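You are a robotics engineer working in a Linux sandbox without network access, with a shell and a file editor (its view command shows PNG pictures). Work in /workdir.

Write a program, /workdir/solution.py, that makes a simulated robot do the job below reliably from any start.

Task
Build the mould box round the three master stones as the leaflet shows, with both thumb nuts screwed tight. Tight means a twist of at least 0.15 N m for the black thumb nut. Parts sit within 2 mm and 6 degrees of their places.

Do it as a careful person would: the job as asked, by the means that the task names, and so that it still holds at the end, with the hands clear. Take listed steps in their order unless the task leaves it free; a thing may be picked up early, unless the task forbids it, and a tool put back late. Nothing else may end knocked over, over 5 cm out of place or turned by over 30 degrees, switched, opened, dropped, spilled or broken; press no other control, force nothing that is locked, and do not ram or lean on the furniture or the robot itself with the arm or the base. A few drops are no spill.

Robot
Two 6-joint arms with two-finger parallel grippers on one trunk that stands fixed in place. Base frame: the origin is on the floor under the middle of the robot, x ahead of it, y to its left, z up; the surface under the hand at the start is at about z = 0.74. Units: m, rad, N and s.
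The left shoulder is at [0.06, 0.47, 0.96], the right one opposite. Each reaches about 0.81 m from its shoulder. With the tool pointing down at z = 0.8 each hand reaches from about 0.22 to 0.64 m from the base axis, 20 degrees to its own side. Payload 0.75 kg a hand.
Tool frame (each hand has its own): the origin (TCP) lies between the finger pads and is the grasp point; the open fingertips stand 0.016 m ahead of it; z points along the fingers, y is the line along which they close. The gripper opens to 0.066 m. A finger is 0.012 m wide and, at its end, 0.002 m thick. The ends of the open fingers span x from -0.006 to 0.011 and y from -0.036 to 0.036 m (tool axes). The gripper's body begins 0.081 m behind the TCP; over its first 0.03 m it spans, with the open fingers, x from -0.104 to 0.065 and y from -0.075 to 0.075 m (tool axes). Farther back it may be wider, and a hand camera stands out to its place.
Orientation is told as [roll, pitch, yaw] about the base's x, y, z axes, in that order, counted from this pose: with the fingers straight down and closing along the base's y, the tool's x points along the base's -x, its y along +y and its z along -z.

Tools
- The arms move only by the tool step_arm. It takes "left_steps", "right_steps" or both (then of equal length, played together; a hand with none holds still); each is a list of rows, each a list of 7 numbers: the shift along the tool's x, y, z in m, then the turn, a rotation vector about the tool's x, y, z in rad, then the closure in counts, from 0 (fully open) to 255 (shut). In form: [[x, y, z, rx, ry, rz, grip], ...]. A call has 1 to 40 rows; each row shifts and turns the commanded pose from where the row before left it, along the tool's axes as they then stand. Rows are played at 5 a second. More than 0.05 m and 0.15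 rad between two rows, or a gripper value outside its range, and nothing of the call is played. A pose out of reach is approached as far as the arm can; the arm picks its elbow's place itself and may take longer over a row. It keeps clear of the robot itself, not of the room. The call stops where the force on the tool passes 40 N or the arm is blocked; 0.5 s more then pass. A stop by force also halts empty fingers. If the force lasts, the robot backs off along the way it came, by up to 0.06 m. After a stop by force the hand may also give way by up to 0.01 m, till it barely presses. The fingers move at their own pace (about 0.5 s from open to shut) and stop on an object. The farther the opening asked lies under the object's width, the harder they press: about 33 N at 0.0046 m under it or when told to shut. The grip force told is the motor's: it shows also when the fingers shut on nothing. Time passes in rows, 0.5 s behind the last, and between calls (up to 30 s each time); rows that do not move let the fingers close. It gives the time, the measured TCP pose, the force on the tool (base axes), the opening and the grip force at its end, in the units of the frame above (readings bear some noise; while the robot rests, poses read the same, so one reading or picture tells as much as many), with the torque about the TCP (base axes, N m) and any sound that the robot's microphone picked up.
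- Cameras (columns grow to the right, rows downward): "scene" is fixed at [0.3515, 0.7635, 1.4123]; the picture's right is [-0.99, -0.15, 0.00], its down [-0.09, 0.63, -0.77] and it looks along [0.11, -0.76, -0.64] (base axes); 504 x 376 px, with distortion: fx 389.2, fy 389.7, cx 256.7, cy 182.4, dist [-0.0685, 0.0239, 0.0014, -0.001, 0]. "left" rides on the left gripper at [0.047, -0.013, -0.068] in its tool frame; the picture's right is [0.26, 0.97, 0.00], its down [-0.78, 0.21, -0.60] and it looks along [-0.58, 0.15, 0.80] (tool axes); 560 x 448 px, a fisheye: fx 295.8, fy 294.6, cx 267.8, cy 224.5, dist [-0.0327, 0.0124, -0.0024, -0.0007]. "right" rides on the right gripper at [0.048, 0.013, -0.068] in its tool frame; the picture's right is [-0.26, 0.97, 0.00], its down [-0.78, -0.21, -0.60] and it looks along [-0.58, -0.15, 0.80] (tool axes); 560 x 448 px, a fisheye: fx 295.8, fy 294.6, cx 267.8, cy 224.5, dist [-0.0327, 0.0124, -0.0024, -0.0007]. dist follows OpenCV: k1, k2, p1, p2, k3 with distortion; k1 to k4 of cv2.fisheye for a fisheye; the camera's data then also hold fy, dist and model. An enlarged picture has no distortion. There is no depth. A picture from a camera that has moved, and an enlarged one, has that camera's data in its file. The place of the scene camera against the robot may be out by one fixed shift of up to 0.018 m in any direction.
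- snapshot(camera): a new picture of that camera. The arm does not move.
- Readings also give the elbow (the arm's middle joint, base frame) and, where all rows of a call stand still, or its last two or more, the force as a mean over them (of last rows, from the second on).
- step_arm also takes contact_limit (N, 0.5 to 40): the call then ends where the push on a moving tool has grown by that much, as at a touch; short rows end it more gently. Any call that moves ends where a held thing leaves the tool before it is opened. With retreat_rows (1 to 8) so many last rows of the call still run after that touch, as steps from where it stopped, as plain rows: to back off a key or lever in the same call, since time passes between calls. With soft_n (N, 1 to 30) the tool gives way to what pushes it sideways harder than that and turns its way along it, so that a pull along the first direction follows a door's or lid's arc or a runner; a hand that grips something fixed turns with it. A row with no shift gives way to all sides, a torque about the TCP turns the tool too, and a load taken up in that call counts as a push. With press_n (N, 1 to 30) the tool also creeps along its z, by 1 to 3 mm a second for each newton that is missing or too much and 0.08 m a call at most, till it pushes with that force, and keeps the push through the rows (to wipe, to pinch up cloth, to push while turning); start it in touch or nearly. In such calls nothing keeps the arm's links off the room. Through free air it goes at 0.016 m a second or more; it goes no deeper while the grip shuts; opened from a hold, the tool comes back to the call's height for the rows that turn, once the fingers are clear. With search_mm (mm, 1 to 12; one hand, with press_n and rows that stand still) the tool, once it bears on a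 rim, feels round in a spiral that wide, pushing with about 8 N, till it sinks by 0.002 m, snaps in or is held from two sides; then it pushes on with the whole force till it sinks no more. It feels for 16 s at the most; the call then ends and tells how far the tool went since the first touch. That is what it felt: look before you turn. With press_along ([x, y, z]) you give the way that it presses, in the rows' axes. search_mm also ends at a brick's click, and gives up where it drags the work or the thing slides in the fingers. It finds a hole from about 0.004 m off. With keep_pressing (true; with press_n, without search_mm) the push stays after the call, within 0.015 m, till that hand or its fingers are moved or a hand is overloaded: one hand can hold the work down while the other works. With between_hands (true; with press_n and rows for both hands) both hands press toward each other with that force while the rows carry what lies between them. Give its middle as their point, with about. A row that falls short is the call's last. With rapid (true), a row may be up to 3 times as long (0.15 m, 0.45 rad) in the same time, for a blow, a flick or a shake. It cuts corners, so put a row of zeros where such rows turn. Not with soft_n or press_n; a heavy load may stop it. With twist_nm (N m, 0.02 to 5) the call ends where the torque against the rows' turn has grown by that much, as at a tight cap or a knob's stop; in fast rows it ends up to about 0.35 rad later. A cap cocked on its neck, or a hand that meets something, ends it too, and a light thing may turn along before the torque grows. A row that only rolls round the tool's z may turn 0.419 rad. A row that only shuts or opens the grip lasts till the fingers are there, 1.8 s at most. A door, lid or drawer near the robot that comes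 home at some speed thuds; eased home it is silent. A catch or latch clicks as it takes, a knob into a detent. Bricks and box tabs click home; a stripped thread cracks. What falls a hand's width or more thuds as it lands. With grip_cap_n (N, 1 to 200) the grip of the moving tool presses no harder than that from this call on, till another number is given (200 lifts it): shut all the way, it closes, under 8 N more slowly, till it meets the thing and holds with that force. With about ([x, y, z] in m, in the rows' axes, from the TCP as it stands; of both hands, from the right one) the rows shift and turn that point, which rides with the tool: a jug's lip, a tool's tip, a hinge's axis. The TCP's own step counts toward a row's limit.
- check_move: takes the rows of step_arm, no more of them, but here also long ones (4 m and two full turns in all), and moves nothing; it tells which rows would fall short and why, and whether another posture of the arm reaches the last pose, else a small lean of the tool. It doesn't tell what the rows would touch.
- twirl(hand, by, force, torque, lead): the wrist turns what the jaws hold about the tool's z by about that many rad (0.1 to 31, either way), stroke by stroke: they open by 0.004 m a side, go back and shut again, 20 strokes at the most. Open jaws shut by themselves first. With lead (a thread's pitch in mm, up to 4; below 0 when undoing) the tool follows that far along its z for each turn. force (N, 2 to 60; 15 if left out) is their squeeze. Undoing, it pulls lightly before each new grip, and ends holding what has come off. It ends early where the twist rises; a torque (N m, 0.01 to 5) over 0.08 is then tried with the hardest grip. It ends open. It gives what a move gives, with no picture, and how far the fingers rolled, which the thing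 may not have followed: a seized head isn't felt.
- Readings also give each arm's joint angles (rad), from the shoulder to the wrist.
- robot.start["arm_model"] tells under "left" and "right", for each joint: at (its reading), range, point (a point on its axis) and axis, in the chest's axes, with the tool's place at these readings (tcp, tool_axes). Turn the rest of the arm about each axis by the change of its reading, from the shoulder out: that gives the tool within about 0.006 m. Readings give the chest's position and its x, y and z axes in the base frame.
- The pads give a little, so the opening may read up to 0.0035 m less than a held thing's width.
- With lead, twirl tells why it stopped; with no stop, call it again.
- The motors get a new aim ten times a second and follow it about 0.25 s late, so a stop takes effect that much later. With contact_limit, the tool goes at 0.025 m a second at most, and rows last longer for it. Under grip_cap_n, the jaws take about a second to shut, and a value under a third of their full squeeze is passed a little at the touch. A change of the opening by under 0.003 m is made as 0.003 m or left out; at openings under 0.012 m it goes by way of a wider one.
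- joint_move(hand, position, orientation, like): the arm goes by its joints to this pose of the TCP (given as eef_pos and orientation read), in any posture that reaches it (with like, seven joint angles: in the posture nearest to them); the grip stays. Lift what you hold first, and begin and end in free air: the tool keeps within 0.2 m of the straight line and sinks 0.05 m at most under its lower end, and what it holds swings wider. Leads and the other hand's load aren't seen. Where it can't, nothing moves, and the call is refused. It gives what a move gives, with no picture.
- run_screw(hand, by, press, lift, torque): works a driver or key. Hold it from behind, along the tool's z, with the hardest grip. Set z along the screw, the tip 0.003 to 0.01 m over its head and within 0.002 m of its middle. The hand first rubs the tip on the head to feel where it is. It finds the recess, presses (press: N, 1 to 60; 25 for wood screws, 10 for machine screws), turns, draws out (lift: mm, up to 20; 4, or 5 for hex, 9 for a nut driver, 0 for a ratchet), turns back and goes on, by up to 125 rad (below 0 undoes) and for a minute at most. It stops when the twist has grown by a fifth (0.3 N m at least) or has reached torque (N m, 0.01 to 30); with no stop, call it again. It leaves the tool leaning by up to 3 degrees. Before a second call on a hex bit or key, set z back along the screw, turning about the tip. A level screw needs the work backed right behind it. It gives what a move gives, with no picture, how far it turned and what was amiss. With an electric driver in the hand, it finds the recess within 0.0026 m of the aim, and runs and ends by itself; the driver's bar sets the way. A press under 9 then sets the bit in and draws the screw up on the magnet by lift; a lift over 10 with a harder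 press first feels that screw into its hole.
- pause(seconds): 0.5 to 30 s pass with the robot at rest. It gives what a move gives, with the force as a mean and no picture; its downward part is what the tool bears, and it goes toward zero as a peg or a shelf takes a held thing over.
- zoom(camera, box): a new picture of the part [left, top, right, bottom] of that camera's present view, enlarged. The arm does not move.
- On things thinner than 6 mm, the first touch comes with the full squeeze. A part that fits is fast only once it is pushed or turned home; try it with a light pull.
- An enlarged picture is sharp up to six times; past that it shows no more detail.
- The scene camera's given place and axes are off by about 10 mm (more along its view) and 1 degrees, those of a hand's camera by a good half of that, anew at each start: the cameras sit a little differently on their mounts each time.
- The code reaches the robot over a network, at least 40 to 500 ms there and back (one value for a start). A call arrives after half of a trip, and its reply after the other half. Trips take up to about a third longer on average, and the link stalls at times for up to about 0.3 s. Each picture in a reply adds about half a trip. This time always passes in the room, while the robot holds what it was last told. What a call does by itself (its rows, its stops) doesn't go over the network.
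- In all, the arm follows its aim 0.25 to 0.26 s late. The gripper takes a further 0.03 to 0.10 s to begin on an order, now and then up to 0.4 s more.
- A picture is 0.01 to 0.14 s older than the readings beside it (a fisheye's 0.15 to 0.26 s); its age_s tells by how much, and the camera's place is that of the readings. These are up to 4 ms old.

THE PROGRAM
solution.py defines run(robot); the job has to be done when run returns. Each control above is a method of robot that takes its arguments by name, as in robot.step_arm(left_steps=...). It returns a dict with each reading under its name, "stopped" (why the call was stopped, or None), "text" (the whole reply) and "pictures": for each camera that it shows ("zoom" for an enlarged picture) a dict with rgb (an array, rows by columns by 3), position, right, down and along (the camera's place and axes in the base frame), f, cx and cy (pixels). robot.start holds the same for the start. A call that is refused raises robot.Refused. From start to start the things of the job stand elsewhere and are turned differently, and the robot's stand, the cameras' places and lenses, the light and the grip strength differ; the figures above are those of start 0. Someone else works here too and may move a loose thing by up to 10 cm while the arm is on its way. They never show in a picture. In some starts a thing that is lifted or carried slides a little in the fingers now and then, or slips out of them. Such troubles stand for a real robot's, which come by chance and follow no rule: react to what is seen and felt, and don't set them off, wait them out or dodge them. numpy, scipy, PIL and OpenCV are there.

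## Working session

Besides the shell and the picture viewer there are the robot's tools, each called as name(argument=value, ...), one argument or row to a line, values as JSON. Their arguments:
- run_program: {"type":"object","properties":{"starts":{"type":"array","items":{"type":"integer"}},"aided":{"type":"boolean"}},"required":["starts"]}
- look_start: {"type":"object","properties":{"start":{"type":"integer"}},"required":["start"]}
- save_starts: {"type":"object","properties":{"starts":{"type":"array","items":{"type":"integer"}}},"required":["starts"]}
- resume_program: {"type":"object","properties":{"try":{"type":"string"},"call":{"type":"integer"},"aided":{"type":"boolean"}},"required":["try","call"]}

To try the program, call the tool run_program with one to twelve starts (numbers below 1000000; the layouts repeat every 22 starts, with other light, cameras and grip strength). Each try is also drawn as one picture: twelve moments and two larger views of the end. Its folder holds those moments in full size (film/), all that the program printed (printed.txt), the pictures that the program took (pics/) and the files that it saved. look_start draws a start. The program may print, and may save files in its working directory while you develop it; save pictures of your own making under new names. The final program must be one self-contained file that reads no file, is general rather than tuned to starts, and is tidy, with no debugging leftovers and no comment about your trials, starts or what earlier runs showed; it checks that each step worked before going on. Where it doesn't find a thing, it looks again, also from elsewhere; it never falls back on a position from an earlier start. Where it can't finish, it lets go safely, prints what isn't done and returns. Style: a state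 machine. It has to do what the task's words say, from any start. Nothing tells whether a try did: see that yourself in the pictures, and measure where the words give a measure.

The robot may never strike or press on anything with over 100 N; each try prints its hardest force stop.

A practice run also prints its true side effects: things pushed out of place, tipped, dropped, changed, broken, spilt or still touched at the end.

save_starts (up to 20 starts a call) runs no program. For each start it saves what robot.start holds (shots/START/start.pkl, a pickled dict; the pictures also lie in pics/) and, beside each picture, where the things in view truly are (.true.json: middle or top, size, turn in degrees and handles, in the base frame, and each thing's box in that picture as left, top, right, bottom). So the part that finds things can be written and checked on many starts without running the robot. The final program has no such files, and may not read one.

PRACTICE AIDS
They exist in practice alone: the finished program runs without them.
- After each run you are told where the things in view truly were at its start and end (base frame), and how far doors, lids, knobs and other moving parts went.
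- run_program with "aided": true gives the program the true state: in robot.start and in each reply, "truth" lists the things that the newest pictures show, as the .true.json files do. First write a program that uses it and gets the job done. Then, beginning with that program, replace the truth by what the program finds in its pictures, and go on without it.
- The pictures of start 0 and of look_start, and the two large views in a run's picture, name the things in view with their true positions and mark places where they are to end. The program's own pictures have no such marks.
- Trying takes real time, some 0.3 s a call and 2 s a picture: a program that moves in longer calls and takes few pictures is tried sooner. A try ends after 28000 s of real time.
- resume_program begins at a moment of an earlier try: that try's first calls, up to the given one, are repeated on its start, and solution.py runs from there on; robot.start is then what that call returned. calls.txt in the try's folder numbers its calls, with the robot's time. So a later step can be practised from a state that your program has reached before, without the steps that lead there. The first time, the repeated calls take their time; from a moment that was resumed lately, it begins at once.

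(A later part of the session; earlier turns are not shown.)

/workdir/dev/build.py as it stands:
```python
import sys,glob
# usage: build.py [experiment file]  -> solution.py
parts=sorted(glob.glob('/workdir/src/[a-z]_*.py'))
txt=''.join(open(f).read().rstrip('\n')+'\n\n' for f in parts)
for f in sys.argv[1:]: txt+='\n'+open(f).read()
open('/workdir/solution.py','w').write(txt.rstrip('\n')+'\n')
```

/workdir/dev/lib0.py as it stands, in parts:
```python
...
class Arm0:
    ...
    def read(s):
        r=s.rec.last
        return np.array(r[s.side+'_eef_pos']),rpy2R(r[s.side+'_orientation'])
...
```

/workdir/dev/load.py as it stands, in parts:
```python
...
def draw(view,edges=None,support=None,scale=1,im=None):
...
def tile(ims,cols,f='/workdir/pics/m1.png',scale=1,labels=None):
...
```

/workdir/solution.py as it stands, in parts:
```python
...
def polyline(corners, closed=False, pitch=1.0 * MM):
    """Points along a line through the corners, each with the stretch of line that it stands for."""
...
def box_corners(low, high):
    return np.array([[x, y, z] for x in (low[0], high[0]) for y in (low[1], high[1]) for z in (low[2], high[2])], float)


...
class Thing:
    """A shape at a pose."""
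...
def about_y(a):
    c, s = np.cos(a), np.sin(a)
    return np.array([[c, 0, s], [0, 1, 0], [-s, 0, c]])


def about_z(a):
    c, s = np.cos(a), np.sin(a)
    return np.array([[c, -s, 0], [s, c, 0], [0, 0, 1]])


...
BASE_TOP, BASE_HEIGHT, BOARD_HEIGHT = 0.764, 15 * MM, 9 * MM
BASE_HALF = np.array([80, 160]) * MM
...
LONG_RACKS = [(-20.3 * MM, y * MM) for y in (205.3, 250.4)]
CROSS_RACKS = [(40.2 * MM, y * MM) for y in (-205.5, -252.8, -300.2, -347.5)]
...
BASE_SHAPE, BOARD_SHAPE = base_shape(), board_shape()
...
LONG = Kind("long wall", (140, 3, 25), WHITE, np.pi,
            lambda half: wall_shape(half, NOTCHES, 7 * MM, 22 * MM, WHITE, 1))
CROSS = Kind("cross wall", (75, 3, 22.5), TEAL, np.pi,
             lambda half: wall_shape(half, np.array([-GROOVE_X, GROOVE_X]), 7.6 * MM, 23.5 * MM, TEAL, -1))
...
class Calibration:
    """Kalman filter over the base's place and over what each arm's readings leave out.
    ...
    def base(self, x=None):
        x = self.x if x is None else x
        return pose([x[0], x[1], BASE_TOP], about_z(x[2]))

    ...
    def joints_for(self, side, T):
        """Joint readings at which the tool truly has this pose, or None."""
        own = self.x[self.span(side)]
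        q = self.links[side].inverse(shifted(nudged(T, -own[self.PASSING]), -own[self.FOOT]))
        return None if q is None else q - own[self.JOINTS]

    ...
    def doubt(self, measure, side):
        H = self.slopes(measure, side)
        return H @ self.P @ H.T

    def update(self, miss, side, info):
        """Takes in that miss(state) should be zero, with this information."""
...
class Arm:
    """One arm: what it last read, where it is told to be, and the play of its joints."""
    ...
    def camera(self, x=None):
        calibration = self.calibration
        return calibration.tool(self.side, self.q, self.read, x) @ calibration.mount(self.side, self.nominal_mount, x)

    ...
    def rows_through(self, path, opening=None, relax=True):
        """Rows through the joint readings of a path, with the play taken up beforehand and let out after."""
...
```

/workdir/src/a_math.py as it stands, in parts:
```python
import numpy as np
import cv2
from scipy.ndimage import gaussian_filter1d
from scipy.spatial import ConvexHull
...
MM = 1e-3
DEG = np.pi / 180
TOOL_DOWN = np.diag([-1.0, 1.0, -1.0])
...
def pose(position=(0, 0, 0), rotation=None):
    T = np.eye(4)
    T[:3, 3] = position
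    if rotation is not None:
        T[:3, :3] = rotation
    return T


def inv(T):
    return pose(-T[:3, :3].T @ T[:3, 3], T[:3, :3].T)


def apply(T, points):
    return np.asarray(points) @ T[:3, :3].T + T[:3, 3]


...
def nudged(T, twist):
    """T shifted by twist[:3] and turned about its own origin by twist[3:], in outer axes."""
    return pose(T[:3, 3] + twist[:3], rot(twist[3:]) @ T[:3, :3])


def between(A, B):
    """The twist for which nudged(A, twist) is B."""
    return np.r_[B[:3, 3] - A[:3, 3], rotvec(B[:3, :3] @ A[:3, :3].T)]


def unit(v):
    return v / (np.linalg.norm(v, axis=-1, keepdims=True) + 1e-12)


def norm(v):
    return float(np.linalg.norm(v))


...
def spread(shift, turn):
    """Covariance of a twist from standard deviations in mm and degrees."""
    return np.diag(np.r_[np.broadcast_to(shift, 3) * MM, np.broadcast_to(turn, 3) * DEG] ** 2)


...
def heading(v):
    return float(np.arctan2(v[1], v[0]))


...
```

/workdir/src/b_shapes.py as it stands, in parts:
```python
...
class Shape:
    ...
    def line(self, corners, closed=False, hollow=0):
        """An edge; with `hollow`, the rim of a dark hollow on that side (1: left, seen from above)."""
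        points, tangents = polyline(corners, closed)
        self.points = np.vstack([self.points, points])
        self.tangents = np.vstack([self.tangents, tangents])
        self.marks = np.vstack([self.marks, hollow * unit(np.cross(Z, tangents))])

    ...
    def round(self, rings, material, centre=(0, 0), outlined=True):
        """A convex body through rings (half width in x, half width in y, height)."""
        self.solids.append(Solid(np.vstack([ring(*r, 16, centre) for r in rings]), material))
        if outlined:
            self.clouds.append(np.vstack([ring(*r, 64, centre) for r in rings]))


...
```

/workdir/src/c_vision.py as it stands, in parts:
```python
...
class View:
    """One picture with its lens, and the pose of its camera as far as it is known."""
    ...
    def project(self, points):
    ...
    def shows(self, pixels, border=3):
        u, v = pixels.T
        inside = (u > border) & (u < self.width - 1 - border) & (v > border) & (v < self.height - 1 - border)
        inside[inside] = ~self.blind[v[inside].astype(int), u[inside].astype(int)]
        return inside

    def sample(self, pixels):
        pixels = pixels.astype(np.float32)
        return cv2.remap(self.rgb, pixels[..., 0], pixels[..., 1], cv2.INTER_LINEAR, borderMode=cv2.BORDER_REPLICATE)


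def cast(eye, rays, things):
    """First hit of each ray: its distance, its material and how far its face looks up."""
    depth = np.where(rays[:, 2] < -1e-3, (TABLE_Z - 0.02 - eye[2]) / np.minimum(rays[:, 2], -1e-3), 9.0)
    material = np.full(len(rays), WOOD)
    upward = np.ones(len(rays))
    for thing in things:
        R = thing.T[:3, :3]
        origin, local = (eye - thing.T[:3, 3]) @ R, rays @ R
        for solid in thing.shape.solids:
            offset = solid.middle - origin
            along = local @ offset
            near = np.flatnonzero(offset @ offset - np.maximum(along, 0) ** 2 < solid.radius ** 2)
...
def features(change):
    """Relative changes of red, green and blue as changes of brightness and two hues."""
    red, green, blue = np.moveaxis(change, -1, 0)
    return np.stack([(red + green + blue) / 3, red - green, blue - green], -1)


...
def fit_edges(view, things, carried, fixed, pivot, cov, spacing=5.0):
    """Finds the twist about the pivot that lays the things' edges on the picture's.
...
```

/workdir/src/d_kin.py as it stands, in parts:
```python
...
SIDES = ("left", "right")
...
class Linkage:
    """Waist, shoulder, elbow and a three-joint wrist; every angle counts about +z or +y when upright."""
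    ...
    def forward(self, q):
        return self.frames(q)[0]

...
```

run_program(
  starts=[4,1],
)

```text
start 4: the program ran to its end; ended at 163 s after 72 calls; force stops 0; side effects: none; picture: runs/012_start4/film.png
truly, at the start (base frame, m): oval master stone middle [0.49, -0.388, 0.758], turned -89.0 degrees; orange sprue cone middle [0.581, 0.096, 0.768], turned 63.0 degrees; round master stone middle [0.337, -0.215, 0.758], turned 164.0 degrees; orange sprue cone middle [0.486, 0.303, 0.768], turned -4.0 degrees; small master stone middle [0.29, 0.109, 0.758], turned -86.0 degrees; orange sprue cone middle [0.331, 0.366, 0.768], turned 65.0 degrees; long white wall middle [0.443, 0.214, 0.774], turned 0.0 degrees; long white wall middle [0.443, 0.259, 0.774], turned 0.0 degrees; teal cross wall middle [0.503, -0.196, 0.771], turned 0.0 degrees; teal cross wall middle [0.503, -0.243, 0.771], turned 0.0 degrees; teal cross wall middle [0.503, -0.29, 0.771], turned 0.0 degrees; teal cross wall middle [0.503, -0.337, 0.771], turned 0.0 degrees; black thumb nut middle [0.579, 0.382, 0.757], turned 52.0 degrees; black thumb nut middle [0.431, 0.404, 0.757], turned -155.0 degrees; mould box base middle [0.463, 0.009, 0.785], turned -90.0 degrees; casting work board middle [0.443, 0.009, 0.754], turned -90.0 degrees
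truly, at the end (base frame, m): oval master stone middle [0.49, -0.388, 0.758], turned -89.0 degrees; orange sprue cone middle [0.581, 0.096, 0.768], turned 63.0 degrees; round master stone middle [0.337, -0.215, 0.758], turned 164.0 degrees; orange sprue cone middle [0.486, 0.303, 0.768], turned -4.0 degrees; small master stone middle [0.29, 0.109, 0.758], turned -86.0 degrees; orange sprue cone middle [0.331, 0.366, 0.768], turned 65.0 degrees; long white wall middle [0.443, 0.214, 0.774], turned 0.0 degrees; long white wall middle [0.443, 0.259, 0.774], turned 0.0 degrees; teal cross wall middle [0.503, -0.196, 0.771], turned 0.0 degrees; teal cross wall middle [0.503, -0.243, 0.771], turned 0.0 degrees; teal cross wall middle [0.503, -0.29, 0.771], turned 0.0 degrees; teal cross wall middle [0.503, -0.337, 0.771], turned 0.0 degrees; black thumb nut middle [0.579, 0.382, 0.757], turned 52.0 degrees; black thumb nut middle [0.431, 0.404, 0.757], turned -155.0 degrees; mould box leaflet middle [0.743, 0.078, 0.873], turned -85.0 degrees; mould box base middle [0.463, 0.009, 0.785], turned -90.0 degrees

start 1: the program ran to its end; ended at 162 s after 72 calls; force stops 0; side effects: none; picture: runs/012_start1/film.png
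truly, at the start (base frame, m): oval master stone middle [0.327, -0.397, 0.757], turned 158.0 degrees; orange sprue cone middle [0.494, 0.307, 0.768], turned -130.0 degrees; round master stone middle [0.532, -0.4, 0.756], turned 63.0 degrees; orange sprue cone middle [0.543, 0.301, 0.768], turned 125.0 degrees; small master stone middle [0.354, -0.229, 0.758], turned 8.0 degrees; orange sprue cone middle [0.408, 0.285, 0.768], turned -178.0 degrees; long white wall middle [0.443, 0.214, 0.774], turned 0.0 degrees; long white wall middle [0.443, 0.259, 0.774], turned 0.0 degrees; teal cross wall middle [0.503, -0.196, 0.771], turned 0.0 degrees; teal cross wall middle [0.503, -0.243, 0.771], turned 0.0 degrees; teal cross wall middle [0.503, -0.29, 0.771], turned 0.0 degrees; teal cross wall middle [0.503, -0.337, 0.771], turned 0.0 degrees; black thumb nut middle [0.363, 0.364, 0.757], turned -143.0 degrees; black thumb nut middle [0.482, 0.379, 0.757], turned 104.0 degrees; mould box base middle [0.463, 0.009, 0.785], turned -90.0 degrees; casting work board middle [0.443, 0.009, 0.754], turned -90.0 degrees
truly, at the end (base frame, m): oval master stone middle [0.327, -0.397, 0.757], turned 158.0 degrees; orange sprue cone middle [0.494, 0.307, 0.768], turned -130.0 degrees; round master stone middle [0.532, -0.4, 0.756], turned 63.0 degrees; orange sprue cone middle [0.543, 0.301, 0.768], turned 125.0 degrees; small master stone middle [0.354, -0.229, 0.758], turned 8.0 degrees; orange sprue cone middle [0.408, 0.285, 0.768], turned -178.0 degrees; long white wall middle [0.443, 0.214, 0.774], turned 0.0 degrees; long white wall middle [0.443, 0.259, 0.774], turned 0.0 degrees; teal cross wall middle [0.503, -0.196, 0.771], turned 0.0 degrees; teal cross wall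 middle [0.503, -0.243, 0.771], turned 0.0 degrees; teal cross wall middle [0.503, -0.29, 0.771], turned 0.0 degrees; teal cross wall middle [0.503, -0.337, 0.771], turned 0.0 degrees; black thumb nut middle [0.363, 0.364, 0.757], turned -143.0 degrees; black thumb nut middle [0.482, 0.379, 0.757], turned 104.0 degrees; mould box leaflet middle [0.746, -0.025, 0.873], turned -90.0 degrees; mould box base middle [0.463, 0.009, 0.785], turned -90.0 degrees
```

```bash
cd /workdir; cat > dev/x2a.py <<'E'
exec(open('/workdir/dev/load.py').read())
n=sys.argv[1]
for f in sorted(glob.glob(f'/workdir/runs/{n}_*/log.pkl')):
  am,log=pickle.load(open(f,'rb'))
  for s in SIDES:
    K=Linkage({'arm_model':am,'chest position':[0,0,.96]},s)
    for tag in dict.fromkeys(l[0] for l in log):
        L=[l for l in log if l[0]==tag]
        e=np.array([l[3][s]-l[2][s] for l in L])*1e3; c=np.array([between(K.forward(l[2][s]),K.forward(l[3][s])) for l in L])*1e3
        sg=np.array([np.sign(l[2][s]-l[1][s]) for l in L])
        print(f[-15:-8],s[0],'%5s'%tag,'jrms',np.sqrt((e**2).mean(0)).round(1),'over',(e*sg).mean(0).round(1),'cart',np.sqrt((c**2).mean(0)).round(1))
E
python3 dev/x2a.py 012
```

```text
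_start1 l  long jrms [2.2 2.1 3.  3.1 1.9 4.7] over [-0.6 -0.4 -1.8 -1.2  0.3 -0.4] cart [0.9 0.7 1.3 1.9 3.7 1.9]
_start1 l  fix0 jrms [1.2 1.5 2.9 4.  2.8 4.3] over [-0.   0.  -0.2 -0.8  1.6 -2.7] cart [0.8 0.7 0.9 2.7 3.1 1.9]
_start1 l  fix1 jrms [1.1 0.6 2.3 3.5 2.1 3.8] over [-0.4 -0.2 -0.9 -0.2  0.4 -2.3] cart [0.7 0.5 0.4 2.2 2.1 2.8]
_start1 l  fix2 jrms [0.7 0.8 1.4 2.1 2.9 3.8] over [-0.1  0.5  0.   0.9  0.9 -1.2] cart [0.4 0.3 0.5 1.8 2.6 2.9]
_start1 l  fix3 jrms [0.8 1.3 2.4 3.5 2.4 4.2] over [-0.1  0.4  0.7  1.3  1.7  1.6] cart [0.8 0.5 0.8 1.9 4.1 1.8]
_start1 l  down jrms [1.  2.3 4.  3.1 3.6 3.3] over [-0.6  1.4 -1.3 -1.  -0.1 -0.2] cart [0.5 0.6 0.5 1.8 2.  2. ]
_start1 l    up jrms [1.  2.6 4.2 2.1 3.4 3.5] over [-0.5  0.2 -1.9  1.2 -0.5 -1.7] cart [1.1 0.5 0.8 1.4 3.2 3.6]
_start1 r  long jrms [2.4 2.6 2.9 3.9 3.  5.3] over [ 0.3  0.6 -1.  -0.6  1.5 -1.8] cart [0.9 0.5 1.1 2.7 3.9 2.4]
_start1 r  fix0 jrms [1.9 3.3 3.4 3.1 1.3 5.2] over [-1.   0.1 -0.7 -0.2  0.7 -1.6] cart [0.9 0.5 1.4 2.8 3.3 2.3]
_start1 r  fix1 jrms [1.3 2.9 2.5 4.1 2.7 5.5] over [-0.6  0.2 -2.1 -0.3  0.9 -3.1] cart [0.8 0.4 1.4 2.8 3.7 3. ]
_start1 r  fix2 jrms [1.7 2.3 2.6 4.1 3.6 5.4] over [-1.  -1.7 -1.6 -1.1  0.7 -1.3] cart [0.7 0.6 1.2 3.3 2.3 2.7]
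_start1 r  fix3 jrms [1.5 2.9 2.8 3.4 3.5 5.6] over [-1.2  0.  -2.4 -0.1  0.3 -3.4] cart [0.8 0.4 0.7 2.7 1.8 3.2]
_start1 r  down jrms [1.6 6.1 7.8 3.8 4.8 6.7] over [-1.1  5.7 -7.2  0.7 -3.  -1.5] cart [1.4 0.4 0.8 2.3 2.5 3.6]
_start1 r    up jrms [1.8 4.2 5.6 3.  3.7 4.9] over [-1.2 -2.4  1.5  2.   0.7  0.8] cart [0.8 0.7 1.1 1.7 3.3 3.6]
_start4 l  long jrms [1.6 4.5 4.6 3.3 3.3 5.3] over [ 0.2 -2.8  0.1  0.8  1.3  1.2] cart [1.  0.9 1.9 2.2 2.6 3. ]
_start4 l  fix0 jrms [2.6 3.2 3.8 4.5 2.7 8.9] over [-0.2 -2.5 -1.9 -2.3  0.3 -6.4] cart [0.9 0.7 1.2 1.8 3.7 4.5]
_start4 l  fix1 jrms [2.1 3.8 5.2 3.7 4.7 7. ] over [-1.2  0.1 -1.9 -1.   2.8 -4.5] cart [0.8 0.8 1.1 3.2 3.  3.7]
_start4 l  fix2 jrms [1.1 2.9 4.6 3.5 3.5 5.1] over [-0.3 -2.2 -3.1  0.1 -1.2 -3.9] cart [0.6 0.8 0.6 2.1 2.2 2.9]
_start4 l  fix3 jrms [1.7 2.6 2.4 4.4 2.7 6.4] over [-0.4 -1.9 -1.5 -0.4  0.6 -3.5] cart [0.6 0.6 1.1 1.9 2.1 3.1]
_start4 l  down jrms [1.6 3.3 5.9 2.9 4.  5.3] over [-0.4  0.5 -0.2  0.6  1.2  1.6] cart [1.2 0.8 0.7 1.7 2.  3.5]
_start4 l    up jrms [2.4 4.5 4.5 4.8 3.9 8. ] over [-1.3 -3.7  0.2  0.3 -0.3 -2.8] cart [0.8 0.8 2.1 1.5 3.7 3.4]
_start4 r  long jrms [2.6 3.3 3.4 3.3 3.6 4.9] over [-0.4  0.5  0.7  0.6  0.1 -2.6] cart [0.8 0.9 1.5 2.6 3.1 1.3]
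_start4 r  fix0 jrms [2.5 2.  3.6 2.9 3.4 4.8] over [-1.9 -0.7  0.8 -1.2 -0.7 -2.4] cart [0.6 0.9 1.4 1.7 2.8 1.9]
_start4 r  fix1 jrms [2.  3.  2.6 4.3 2.9 6.2] over [-1.1  1.  -1.  -2.7  1.6 -3.7] cart [0.7 0.5 1.1 2.4 3.7 3. ]
_start4 r  fix2 jrms [1.7 2.7 4.1 3.7 4.2 5.2] over [-0.8  1.1  0.7 -2.   0.7 -1.9] cart [0.8 0.5 1.6 3.  3.3 2.9]
_start4 r  fix3 jrms [1.3 1.9 4.5 3.6 3.6 3.6] over [-0.7  1.2 -1.1 -0.2  0.2 -1.8] cart [0.6 0.7 1.2 2.6 2.9 2.3]
_start4 r  down jrms [2.2 2.  3.8 4.4 3.5 6.2] over [-1.1  0.4 -0.2  1.8 -0.3  2.1] cart [0.7 0.5 0.6 2.7 2.4 2.2]
_start4 r    up jrms [3.4 3.2 5.  4.2 4.  5.3] over [-1.6  1.4 -2.   1.8 -0.6  1. ] cart [0.9 1.1 0.8 2.5 2.7 2.5]
```

```bash
cd /workdir; cat > dev/c1.py <<'E'
exec(open('/workdir/dev/load.py').read())
def chroma(rgb):
    L=np.log(cv2.GaussianBlur(rgb,(0,0),0.8)+6)
    return features(L)
def wood(F):
    f=F[::3,::3].reshape(-1,3); f=f[(f[:,0]>np.median(f[:,0]))&(f[:,0]<5.5)]
    h,a,b=np.histogram2d(f[:,1],f[:,2],bins=60,range=[[-.3,.9],[-.9,.3]])
    h=cv2.GaussianBlur(h,(0,0),1.2); i,j=np.unravel_index(h.argmax(),h.shape)
    near=np.hypot(f[:,1]-a[i]-.01,f[:,2]-b[j]-.01)<.07
    return np.median(f[near],0)
ims=[]
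for s in (0,1,2,3,5,6,8,12,16,17,23,30):
    st=pickle.load(open(f'/workdir/shots/{s}/start.pkl','rb'))
    v=View(st['pictures']['right' if s%2 else 'left']); F=chroma(v.rgb); w=wood(F); print(s,w)
    G=F-w
    im=np.clip(np.dstack([128+G[...,1]*300,128+G[...,2]*300,160+G[...,0]*100]),0,255).astype(np.uint8)
    ims+=[draw(v),im]
tile(ims,6,scale=.55)
E
python3 dev/c1.py
```

```text
0 [ 5.134  0.111 -0.177]
1 [ 5.149 -0.034 -0.078]
2 [ 5.116  0.082 -0.212]
3 [ 5.127  0.017 -0.056]
5 [ 5.328  0.046 -0.098]
6 [ 5.374  0.015 -0.062]
8 [ 5.226  0.051 -0.171]
12 [ 5.164  0.05  -0.073]
16 [ 5.116  0.07  -0.135]
17 [ 5.263  0.09  -0.098]
23 [ 5.17   0.006 -0.049]
30 [ 5.039  0.087 -0.21 ]
```

View /workdir/pics/m1.png

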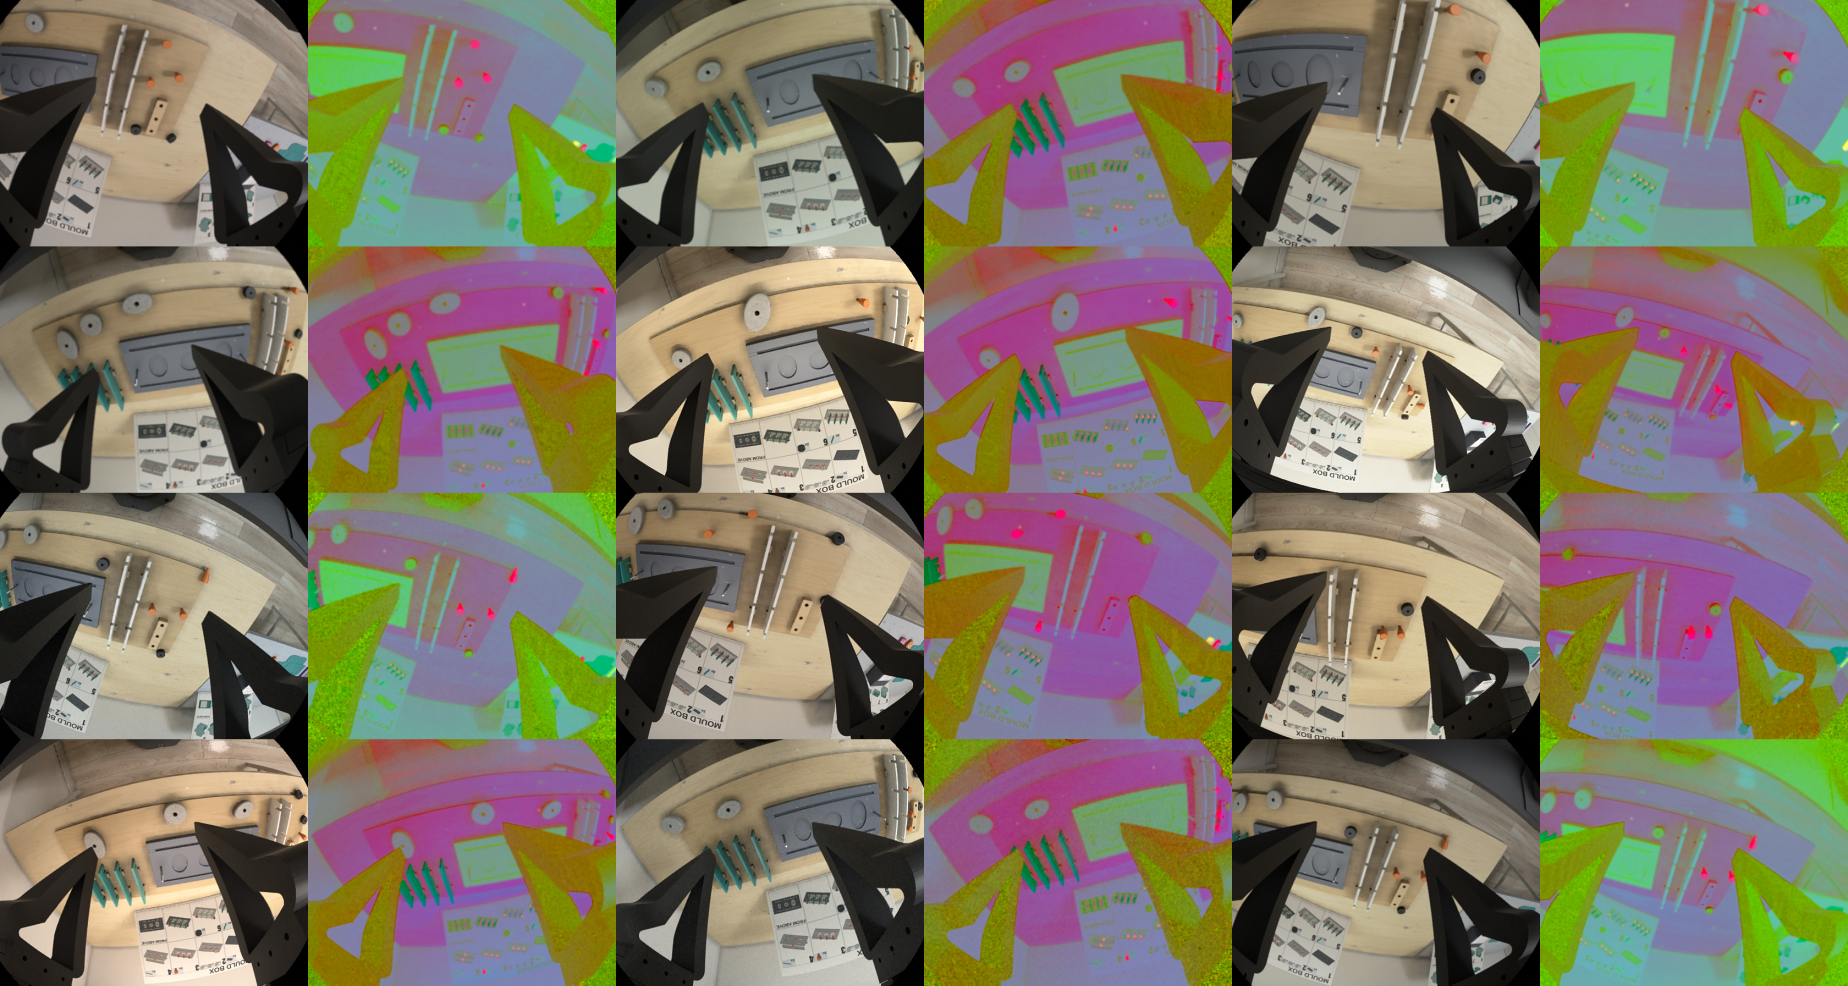

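```bash
cd /workdir; python3 - <<'E'
import re
s=open('src/c_vision.py').read()
s=s.replace('''    def sample(self, pixels):
        pixels = pixels.astype(np.float32)
        return cv2.remap(self.rgb, pixels[..., 0], pixels[..., 1], cv2.INTER_LINEAR, borderMode=cv2.BORDER_REPLICATE)
''','''    def sample(self, pixels):
        pixels = pixels.astype(np.float32)
        return cv2.remap(self.rgb, pixels[..., 0], pixels[..., 1], cv2.INTER_LINEAR, borderMode=cv2.BORDER_REPLICATE)

    @cached_property
    def tones(self):
        """Logarithms of brightness, red over green and blue over green."""
        return features(np.log(cv2.GaussianBlur(self.rgb, (0, 0), 0.8) + 6))

    def tones_at(self, points):
        """Tones where the points show, and which of them do."""
        pixels = self.project(points)
        shown = self.shows(pixels)
        u, v = np.where(shown[:, None], np.round(pixels), 0).astype(int).T
        return self.tones[v, u], shown
''')
open('src/c_vision.py','w').write(s)
s=open('src/a_math.py').read()
s=s.replace("import numpy as np\nimport cv2\n","from functools import cached_property\n\nimport cv2\nimport numpy as np\n")
open('src/a_math.py','w').write(s)
E
cat > src/h_find.py <<'E'

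# ---------------------------------------------------------------- finding things in pictures


def search_base(view):
    """Rough place of the base, as the rectangle that is bluest against its surroundings, and how clear it is."""
    corners = box_corners(np.r_[-BASE_HALF, 0], np.r_[BASE_HALF, 0])[[0, 4, 6, 2]]
    rim, along = polyline(corners, closed=True, pitch=20 * MM)
    outward = np.cross(unit(along), Z) * 12 * MM
    probes = np.vstack([rim - outward, rim + outward])
    pitch, low = 4 * MM, np.array([0.0, -0.7])
    cells = np.stack(np.meshgrid(np.arange(250), np.arange(350), indexing="ij"), -1).reshape(-1, 2)
    tones, shown = view.tones_at(np.c_[low + cells * pitch, np.full(len(cells), BASE_TOP - 5 * MM)])
    blue = np.where(shown, tones[:, 2] - tones[:, 1], np.nan).reshape(250, 350)
    places = np.stack(np.meshgrid(np.arange(0.3, 0.75, 0.008), np.arange(-0.35, 0.35, 0.008)), -1).reshape(-1, 2)
    best = 0.0, None
    for yaw in np.arange(-30, 31, 5) * DEG:
        index = ((places[:, None] + (probes @ about_z(yaw).T)[:, :2] - low) / pitch + 0.5).astype(int)
        inner, outer = np.split(blue[index[..., 0], index[..., 1]], 2, axis=1)
        merit = np.nan_to_num(np.clip((inner - outer - 0.1) / 0.3, -1, 1)).mean(1)
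        if merit.max() > best[0]:
            best = merit.max(), np.r_[places[merit.argmax()], yaw]
    return best
E
cat > src/i_rig.py <<'E'

# ---------------------------------------------------------------- the robot as a whole


class Rig:
    """Both arms and their cameras."""

    def __init__(self, robot):
        self.robot = robot
        links = {side: Linkage(robot.start, side) for side in SIDES}
        self.calibration = Calibration(links)
        self.arms = [Arm(robot.start, side, links[side], self.calibration) for side in SIDES]

    def take(self, reply):
        for arm in self.arms:
            arm.take(reply)
        return reply

    def play(self, rows, **options):
        """Plays rows, given by arm; tells why they were stopped, if they were."""
        length = max(map(len, rows.values()))
        rows = {arm.side + "_steps": own + [[0] * 6 + own[-1][6:]] * (length - len(own)) for arm, own in rows.items()}
        for first in range(0, length, 40):
            reply = self.take(self.robot.step_arm(**{k: v[first:first + 40] for k, v in rows.items()}, **options))
            if reply["stopped"]:
                return reply["stopped"]

    def sync(self, arm, T):
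        """Makes the commanded pose known by a move by joints."""
        angles = Rotation.from_matrix(T[:3, :3] @ TOOL_DOWN).as_euler("xyz")
        self.take(self.robot.joint_move(hand=arm.side, position=T[:3, 3].tolist(), orientation=angles.tolist()))
        arm.aim = T

    def snapshot(self, arm):
        return View(self.robot.snapshot(camera=arm.side)["pictures"][arm.side], arm.camera())

    def zoom(self, arm, box):
        return View(self.robot.zoom(camera=arm.side, box=[int(b) for b in box])["pictures"]["zoom"], arm.camera())

    def locate(self, arm, view, things, others=(), fixed=()):
        """Corrects the calibration by a picture of things, given in the base's frame."""
        calibration, eye = self.calibration, arm.camera()[:3, 3]
        anchor = calibration.base() @ pose(apply(inv(calibration.base()), eye))
        offset = inv(calibration.base()) @ anchor
        view.cam = expected = arm.camera()

        def seen(x):
            return expected @ inv(arm.camera(x)) @ calibration.base(x) @ offset

        cov = calibration.doubt(lambda x: between(anchor, seen(x)), arm.side)
        placed = [[Thing(t.shape, calibration.base() @ t.T) for t in group] for group in (things, others)]
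        fit = fit_edges(view, *placed, fixed, eye, cov * 1.5)
        if fit.count >= 40 and fit.score > 0.35:
            found = nudged(anchor, fit.twist)
            info = np.linalg.inv(np.linalg.inv(fit.info + np.eye(6)) + spread(0.1, 0.03))
            calibration.update(lambda x: between(found, seen(x)), arm.side, info)
        view.cam = arm.camera()
        return fit
E
cat > dev/rec.py <<'E'
import pickle, time
class Rec:
    def __init__(s,robot): s.robot=robot; s.start=robot.start; s.Refused=robot.Refused; s.log=[('start',{},robot.start)]
    def __getattr__(s,name):
        def call(**kw):
            r=getattr(s.robot,name)(**kw); s.log.append((name,kw,r)); return r
        return call
    def save(s,extra=None): pickle.dump((s.log,extra),open('log.pkl','wb'))
def fingermask(v):
    lum=cv2.GaussianBlur(v.rgb.mean(2),(0,0),1)
    d=cv2.morphologyEx((lum<np.percentile(lum,80)*0.36).astype(np.uint8),cv2.MORPH_OPEN,np.ones((13,13)))
    return cv2.dilate(d,np.ones((15,15)))>0
def kit():
    th=[Thing(BASE_SHAPE,pose()),Thing(BOARD_SHAPE,pose())]
    th+=[Thing(LONG.shape,pose([x,y,LONG.half[2]-BASE_HEIGHT])) for x,y in LONG_RACKS]
    th+=[Thing(CROSS.shape,pose([x,y,CROSS.half[2]-BASE_HEIGHT])) for x,y in CROSS_RACKS]
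    return th
def natural(arm,p,lean,turn=0):
    h=heading(np.array(p)-arm.link.shoulder)
    return pose(p,about_z(h+turn)@about_y(-lean*DEG)@TOOL_DOWN)
def jrows(arm,T,opening=None,line=False):
    q=arm.calibration.joints_for(arm.side,T); assert q is not None,T
    if line:
        A=arm.tool; tw=between(A,T); n=int(max(norm(tw[:3])/.02,norm(tw[3:])/.1))+1
        return arm.rows_through([arm.calibration.joints_for(arm.side,nudged(A,tw*(i+1)/n)) for i in range(n)],opening)
    n=int(np.abs(q-arm.q).max()/.07)+1
    return arm.rows_through(np.linspace(arm.q,q,n+1)[1:],opening)
def survey(rig,views):
    L,R=rig.arms; U=np.array([1e3]*3+[57.3]*3)
    for a in rig.arms: rig.sync(a,a.read)
    first=True
    for p,lean,turn in(((.36,.18,1.0),0,30),((.40,.15,.93),10,0),((.42,.22,.9),20,50),((.42,.2,.92),15,-40)):
        rig.play({a:jrows(a,natural(a,[p[0],p[1]*s,p[2]],lean,turn*DEG*s)) for a,s in((L,1),(R,-1))})
        for a in rig.arms:
            v=rig.snapshot(a); v.blind|=fingermask(v)
            if first:
                m,x=search_base(v); print('base',m,x); rig.calibration.x[:3]=x; first=False
            f=rig.locate(a,v,kit()); print(a.side,f.count,'%.2f'%f.score,(f.twist*U).round(1),rig.calibration.x[:3].round(4))
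            views.append(('survey',a.side,len(rig.robot.log)-1,v.cam,a.tool))
E
cat > dev/x3.py <<'E'
def run(robot):
    robot=Rec(robot); rig=Rig(robot); L,R=rig.arms; views=[]
    try:
        survey(rig,views)
        rig.play({L:jrows(L,natural(L,[.34,.25,1.0],20)),R:jrows(R,natural(R,[.3,-.25,1.06],10))})
        z=unit(np.array([.87,-.49,0]))
        def subj(roll): return pose([.42,.02,.95],np.c_[-Z,np.cross(z,-Z),z]@about_z(roll*DEG))
        rig.play({L:jrows(L,subj(0))})
        rig.play({R:jrows(R,natural(R,[.335,-.07,1.07],12))})
        for roll,op in((0,.066),(45,.066),(90,.066),(135,.066),(45,.066),(45,.03),(45,0),(0,0),(-45,0),(-45,.066),(-90,.066),(-135,.066),(-135,0),(-135,.03)):
            print(roll,rig.play({L:jrows(L,subj(roll),op)}),L.width)
            for a in (R,L):
                v=rig.snapshot(a); views.append(('grip',a.side,len(robot.log)-1,v.cam,L.tool,L.width))
                if a is R:
                    c=v.project(apply(L.tool,[[0,0,-.03]]))[0]; v=rig.zoom(a,[c[0]-100,c[1]-100,c[0]+100,c[1]+100]); views.append(('gripz',a.side,len(robot.log)-1,v.cam,L.tool,L.width))
    finally: robot.save((views,rig.calibration.x))
E
python3 dev/build.py dev/rec.py dev/x3.py; python3 -c "exec(open('/workdir/solution.py').read())"
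```

```text
(no output)
```

run_program(
  starts=[4],
)

```text
start 4: the program ran to its end; ended at 124 s after 76 calls; force stops 0; side effects: none; picture: runs/013_start4/film.png
truly, at the start (base frame, m): oval master stone middle [0.49, -0.388, 0.758], turned -89.0 degrees; orange sprue cone middle [0.581, 0.096, 0.768], turned 63.0 degrees; round master stone middle [0.337, -0.215, 0.758], turned 164.0 degrees; orange sprue cone middle [0.486, 0.303, 0.768], turned -4.0 degrees; small master stone middle [0.29, 0.109, 0.758], turned -86.0 degrees; orange sprue cone middle [0.331, 0.366, 0.768], turned 65.0 degrees; long white wall middle [0.443, 0.214, 0.774], turned 0.0 degrees; long white wall middle [0.443, 0.259, 0.774], turned 0.0 degrees; teal cross wall middle [0.503, -0.196, 0.771], turned 0.0 degrees; teal cross wall middle [0.503, -0.243, 0.771], turned 0.0 degrees; teal cross wall middle [0.503, -0.29, 0.771], turned 0.0 degrees; teal cross wall middle [0.503, -0.337, 0.771], turned 0.0 degrees; black thumb nut middle [0.579, 0.382, 0.757], turned 52.0 degrees; black thumb nut middle [0.431, 0.404, 0.757], turned -155.0 degrees; mould box base middle [0.463, 0.009, 0.785], turned -90.0 degrees; casting work board middle [0.443, 0.009, 0.754], turned -90.0 degrees
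truly, at the end (base frame, m): oval master stone middle [0.49, -0.388, 0.758], turned -89.0 degrees; orange sprue cone middle [0.581, 0.096, 0.768], turned 63.0 degrees; round master stone middle [0.337, -0.215, 0.758], turned 164.0 degrees; small master stone middle [0.29, 0.109, 0.758], turned -86.0 degrees; orange sprue cone middle [0.331, 0.366, 0.768], turned 65.0 degrees; long white wall middle [0.443, 0.214, 0.774], turned 0.0 degrees; long white wall middle [0.443, 0.259, 0.774], turned 0.0 degrees; teal cross wall middle [0.503, -0.196, 0.771], turned 0.0 degrees; teal cross wall middle [0.503, -0.243, 0.771], turned 0.0 degrees; teal cross wall middle [0.503, -0.29, 0.771], turned 0.0 degrees; teal cross wall middle [0.503, -0.337, 0.771], turned 0.0 degrees; black thumb nut middle [0.579, 0.382, 0.757], turned 52.0 degrees; black thumb nut middle [0.431, 0.404, 0.757], turned -155.0 degrees; mould box base middle [0.463, 0.009, 0.785], turned -90.0 degrees; casting work board middle [0.443, 0.009, 0.754], turned -90.0 degrees; mould box leaflet middle [0.743, 0.078, 0.873], turned -85.0 degrees
base 0.598112 [0.452 0.002 0.   ]
left 573 0.70 [10.5 13.6  2.3 -2.8  2.2 -0.7] [ 0.4634  0.0182 -0.0199]
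right 511 0.67 [  6.6 -10.6  -2.2   1.9   1.   -0.6] [ 0.4649  0.0127 -0.0092]
left 658 0.66 [ 0.2  0.7  0.3 -0.1 -0.2  0.1] [ 0.4648  0.0129 -0.0056]
right 726 0.62 [-3.7  2.7  1.5  0.1  0.3 -0.1] [0.4639 0.0113 0.0021]
left 518 0.65 [-0.8 -1.3  0.1 -0.1  0.1 -0.1] [ 0.465   0.0103 -0.0014]
right 505 0.64 [ 3.4  2.2  0.1 -0.2  0.  -0.2] [0.4668 0.0112 0.0023]
left 779 0.68 [-0.8  0.8  0.1 -0.1  0.1 -0.1] [0.4667 0.0111 0.0026]
right 749 0.55 [-1.4  0.3 -0.  -0.  -0.2 -0.1] [0.4665 0.0111 0.0019]
0 None 0.0659
45 None 0.0659
90 None 0.0659
135 None 0.0659
45 None 0.0659
45 None 0.03
45 None 0.0
0 None 0.0
-45 None 0.0
-45 None 0.0657
-90 None 0.0657
-135 None 0.0657
-135 None 0.0
-135 None 0.03
```

```bash
cd /workdir; cat > dev/x3a.py <<'E'
exec(open('/workdir/dev/load.py').read())
log,(views,x)=pickle.load(open('/workdir/runs/013_start4/log.pkl','rb'))
print((x[3:24]*1e3).round(1),(x[24:]*1e3).round(1))
def pic(i): return list(log[i][2]['pictures'].values())[0]
ims=[]
for w in views:
    if w[0]=='gripz':
        v=View(pic(w[2]),w[3]); im=draw(v)
        for ax,c in zip(np.eye(3),((255,0,0),(0,255,0),(0,0,255))):
            p=v.project(apply(w[4],[[0,0,0],ax*.02])).round().astype(int); cv2.line(im,tuple(map(int,p[0])),tuple(map(int,p[1])),c,1)
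        ims.append(np.clip((im/255.)**.6*255,0,255).astype(np.uint8))
tile([ims[i] for i in(0,1,2,3,5,6,7,8,9,10,11,12)],4,scale=.85)
E
python3 dev/x3a.py
```

```text
[-12.7  11.7 -12.5  60.8   6.4 -34.2  -0.1  -1.6   0.1  -1.   -1.7   1.   -1.8   2.5  -1.    0.   -0.   -0.    0.   -0.    0. ] [  9.2   9.9 -12.2 -31.5   1.3 -22.8   0.1   1.6   0.6   2.4  -3.4  -1.7   5.5   6.    0.8   0.   -0.   -0.    0.    0.    0. ]
```

View /workdir/pics/m1.png

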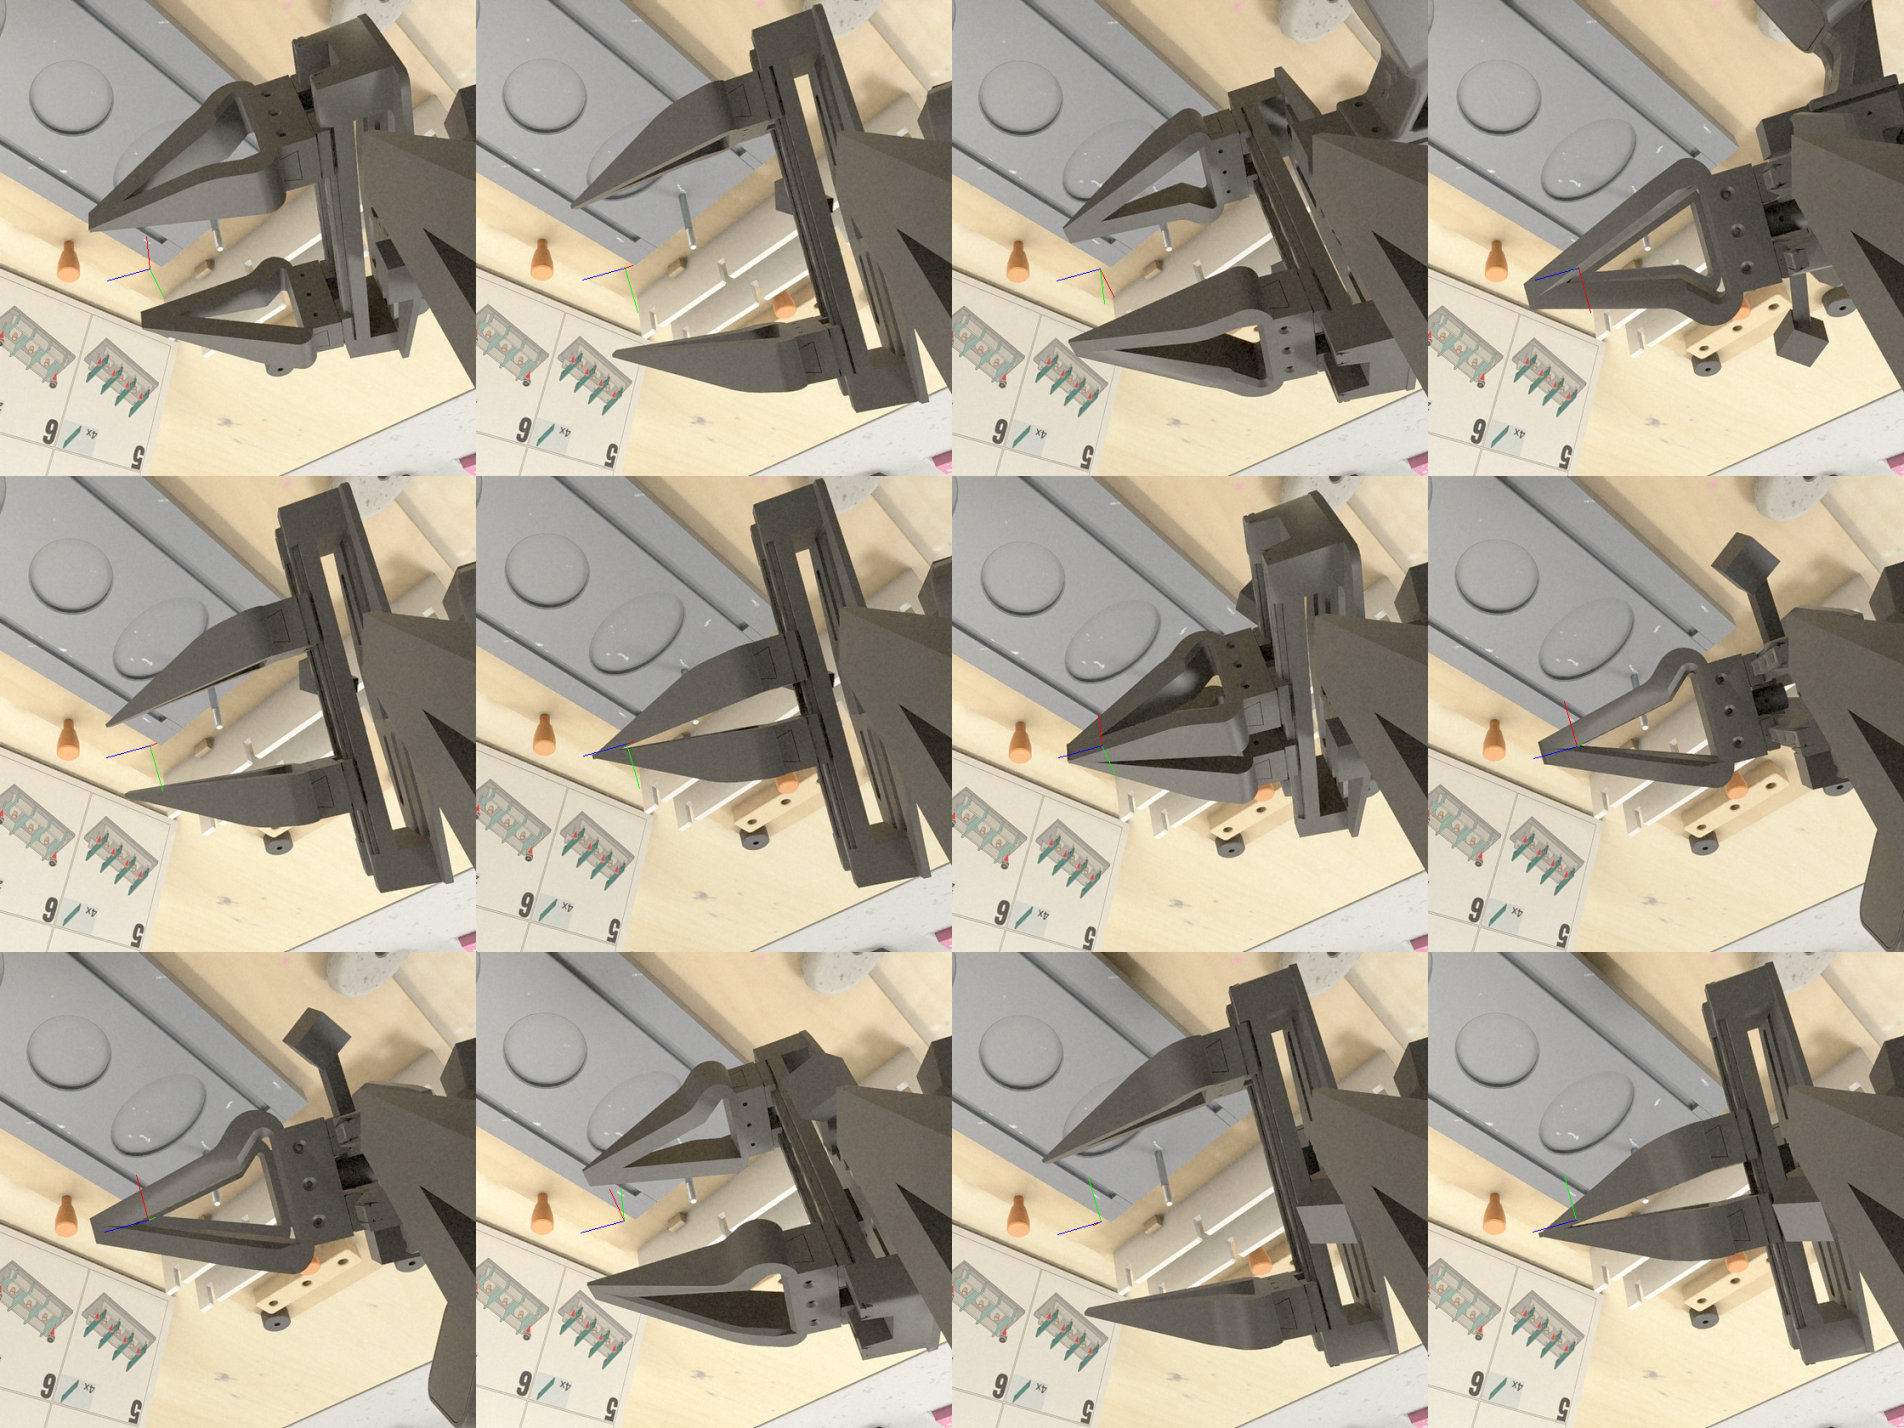

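```bash
cd /workdir; cat > dev/x3b.py <<'E'
exec(open('/workdir/dev/load.py').read())
log,(views,x)=pickle.load(open('/workdir/runs/013_start4/log.pkl','rb'))
def pic(i): return list(log[i][2]['pictures'].values())[0]
Zs=[w for w in views if w[0]=='gripz']; Fs=[w for w in views if w[0]=='grip' and w[1]=='right']
def ortho(w,axis,level,zr,ar,s):
    v=View(pic(w[2]),w[3]); zz,aa=np.meshgrid(np.arange(zr[0],zr[1],1/s),np.arange(ar[0],ar[1],1/s))
    P=np.zeros(zz.shape+(3,)); P[...,2]=zz; P[...,axis]=aa; P[...,1-axis]=level
    im=v.sample(v.project(apply(w[4],P.reshape(-1,3)*MM)).reshape(zz.shape+(2,)))
    im=np.clip((im/255.)**.55*255,0,255).astype(np.uint8).copy(); o=im.copy()
    for z in range(-(-zr[0]//10)*10,zr[1],10):
        u=int((z-zr[0])*s); cv2.line(o,(u,0),(u,2000),(0,0,255),1); cv2.putText(im,str(z),(u+2,12),0,.38,(255,0,0),1); cv2.putText(o,str(z),(u+2,12),0,.38,(255,0,0),1)
    for a in range(-(-ar[0]//10)*10,ar[1],10):
        u=int((a-ar[0])*s); cv2.line(o,(0,u),(2000,u),(0,0,255),1); cv2.putText(im,str(a),(2,u-2),0,.38,(255,0,0),1); cv2.putText(o,str(a),(2,u-2),0,.38,(255,0,0),1)
    print(apply(inv(w[4]),w[3][:3,3])*1e3)
    return cv2.addWeighted(im,.7,o,.3,0)
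tile([ortho(Zs[8],0,0,(-105,25),(-45,65),6),ortho(Zs[6],1,0,(-105,25),(-55,55),6),ortho(Zs[11],1,0,(-105,25),(-80,80),5),ortho(Fs[8],0,0,(-230,25),(-130,80),3.6)],2)
E
python3 dev/x3b.py
```

```text
[   3.784 -255.909  -40.392]
[-257.651   -3.707  -43.632]
[256.406   4.448 -42.711]
[   3.784 -255.909  -40.392]
```

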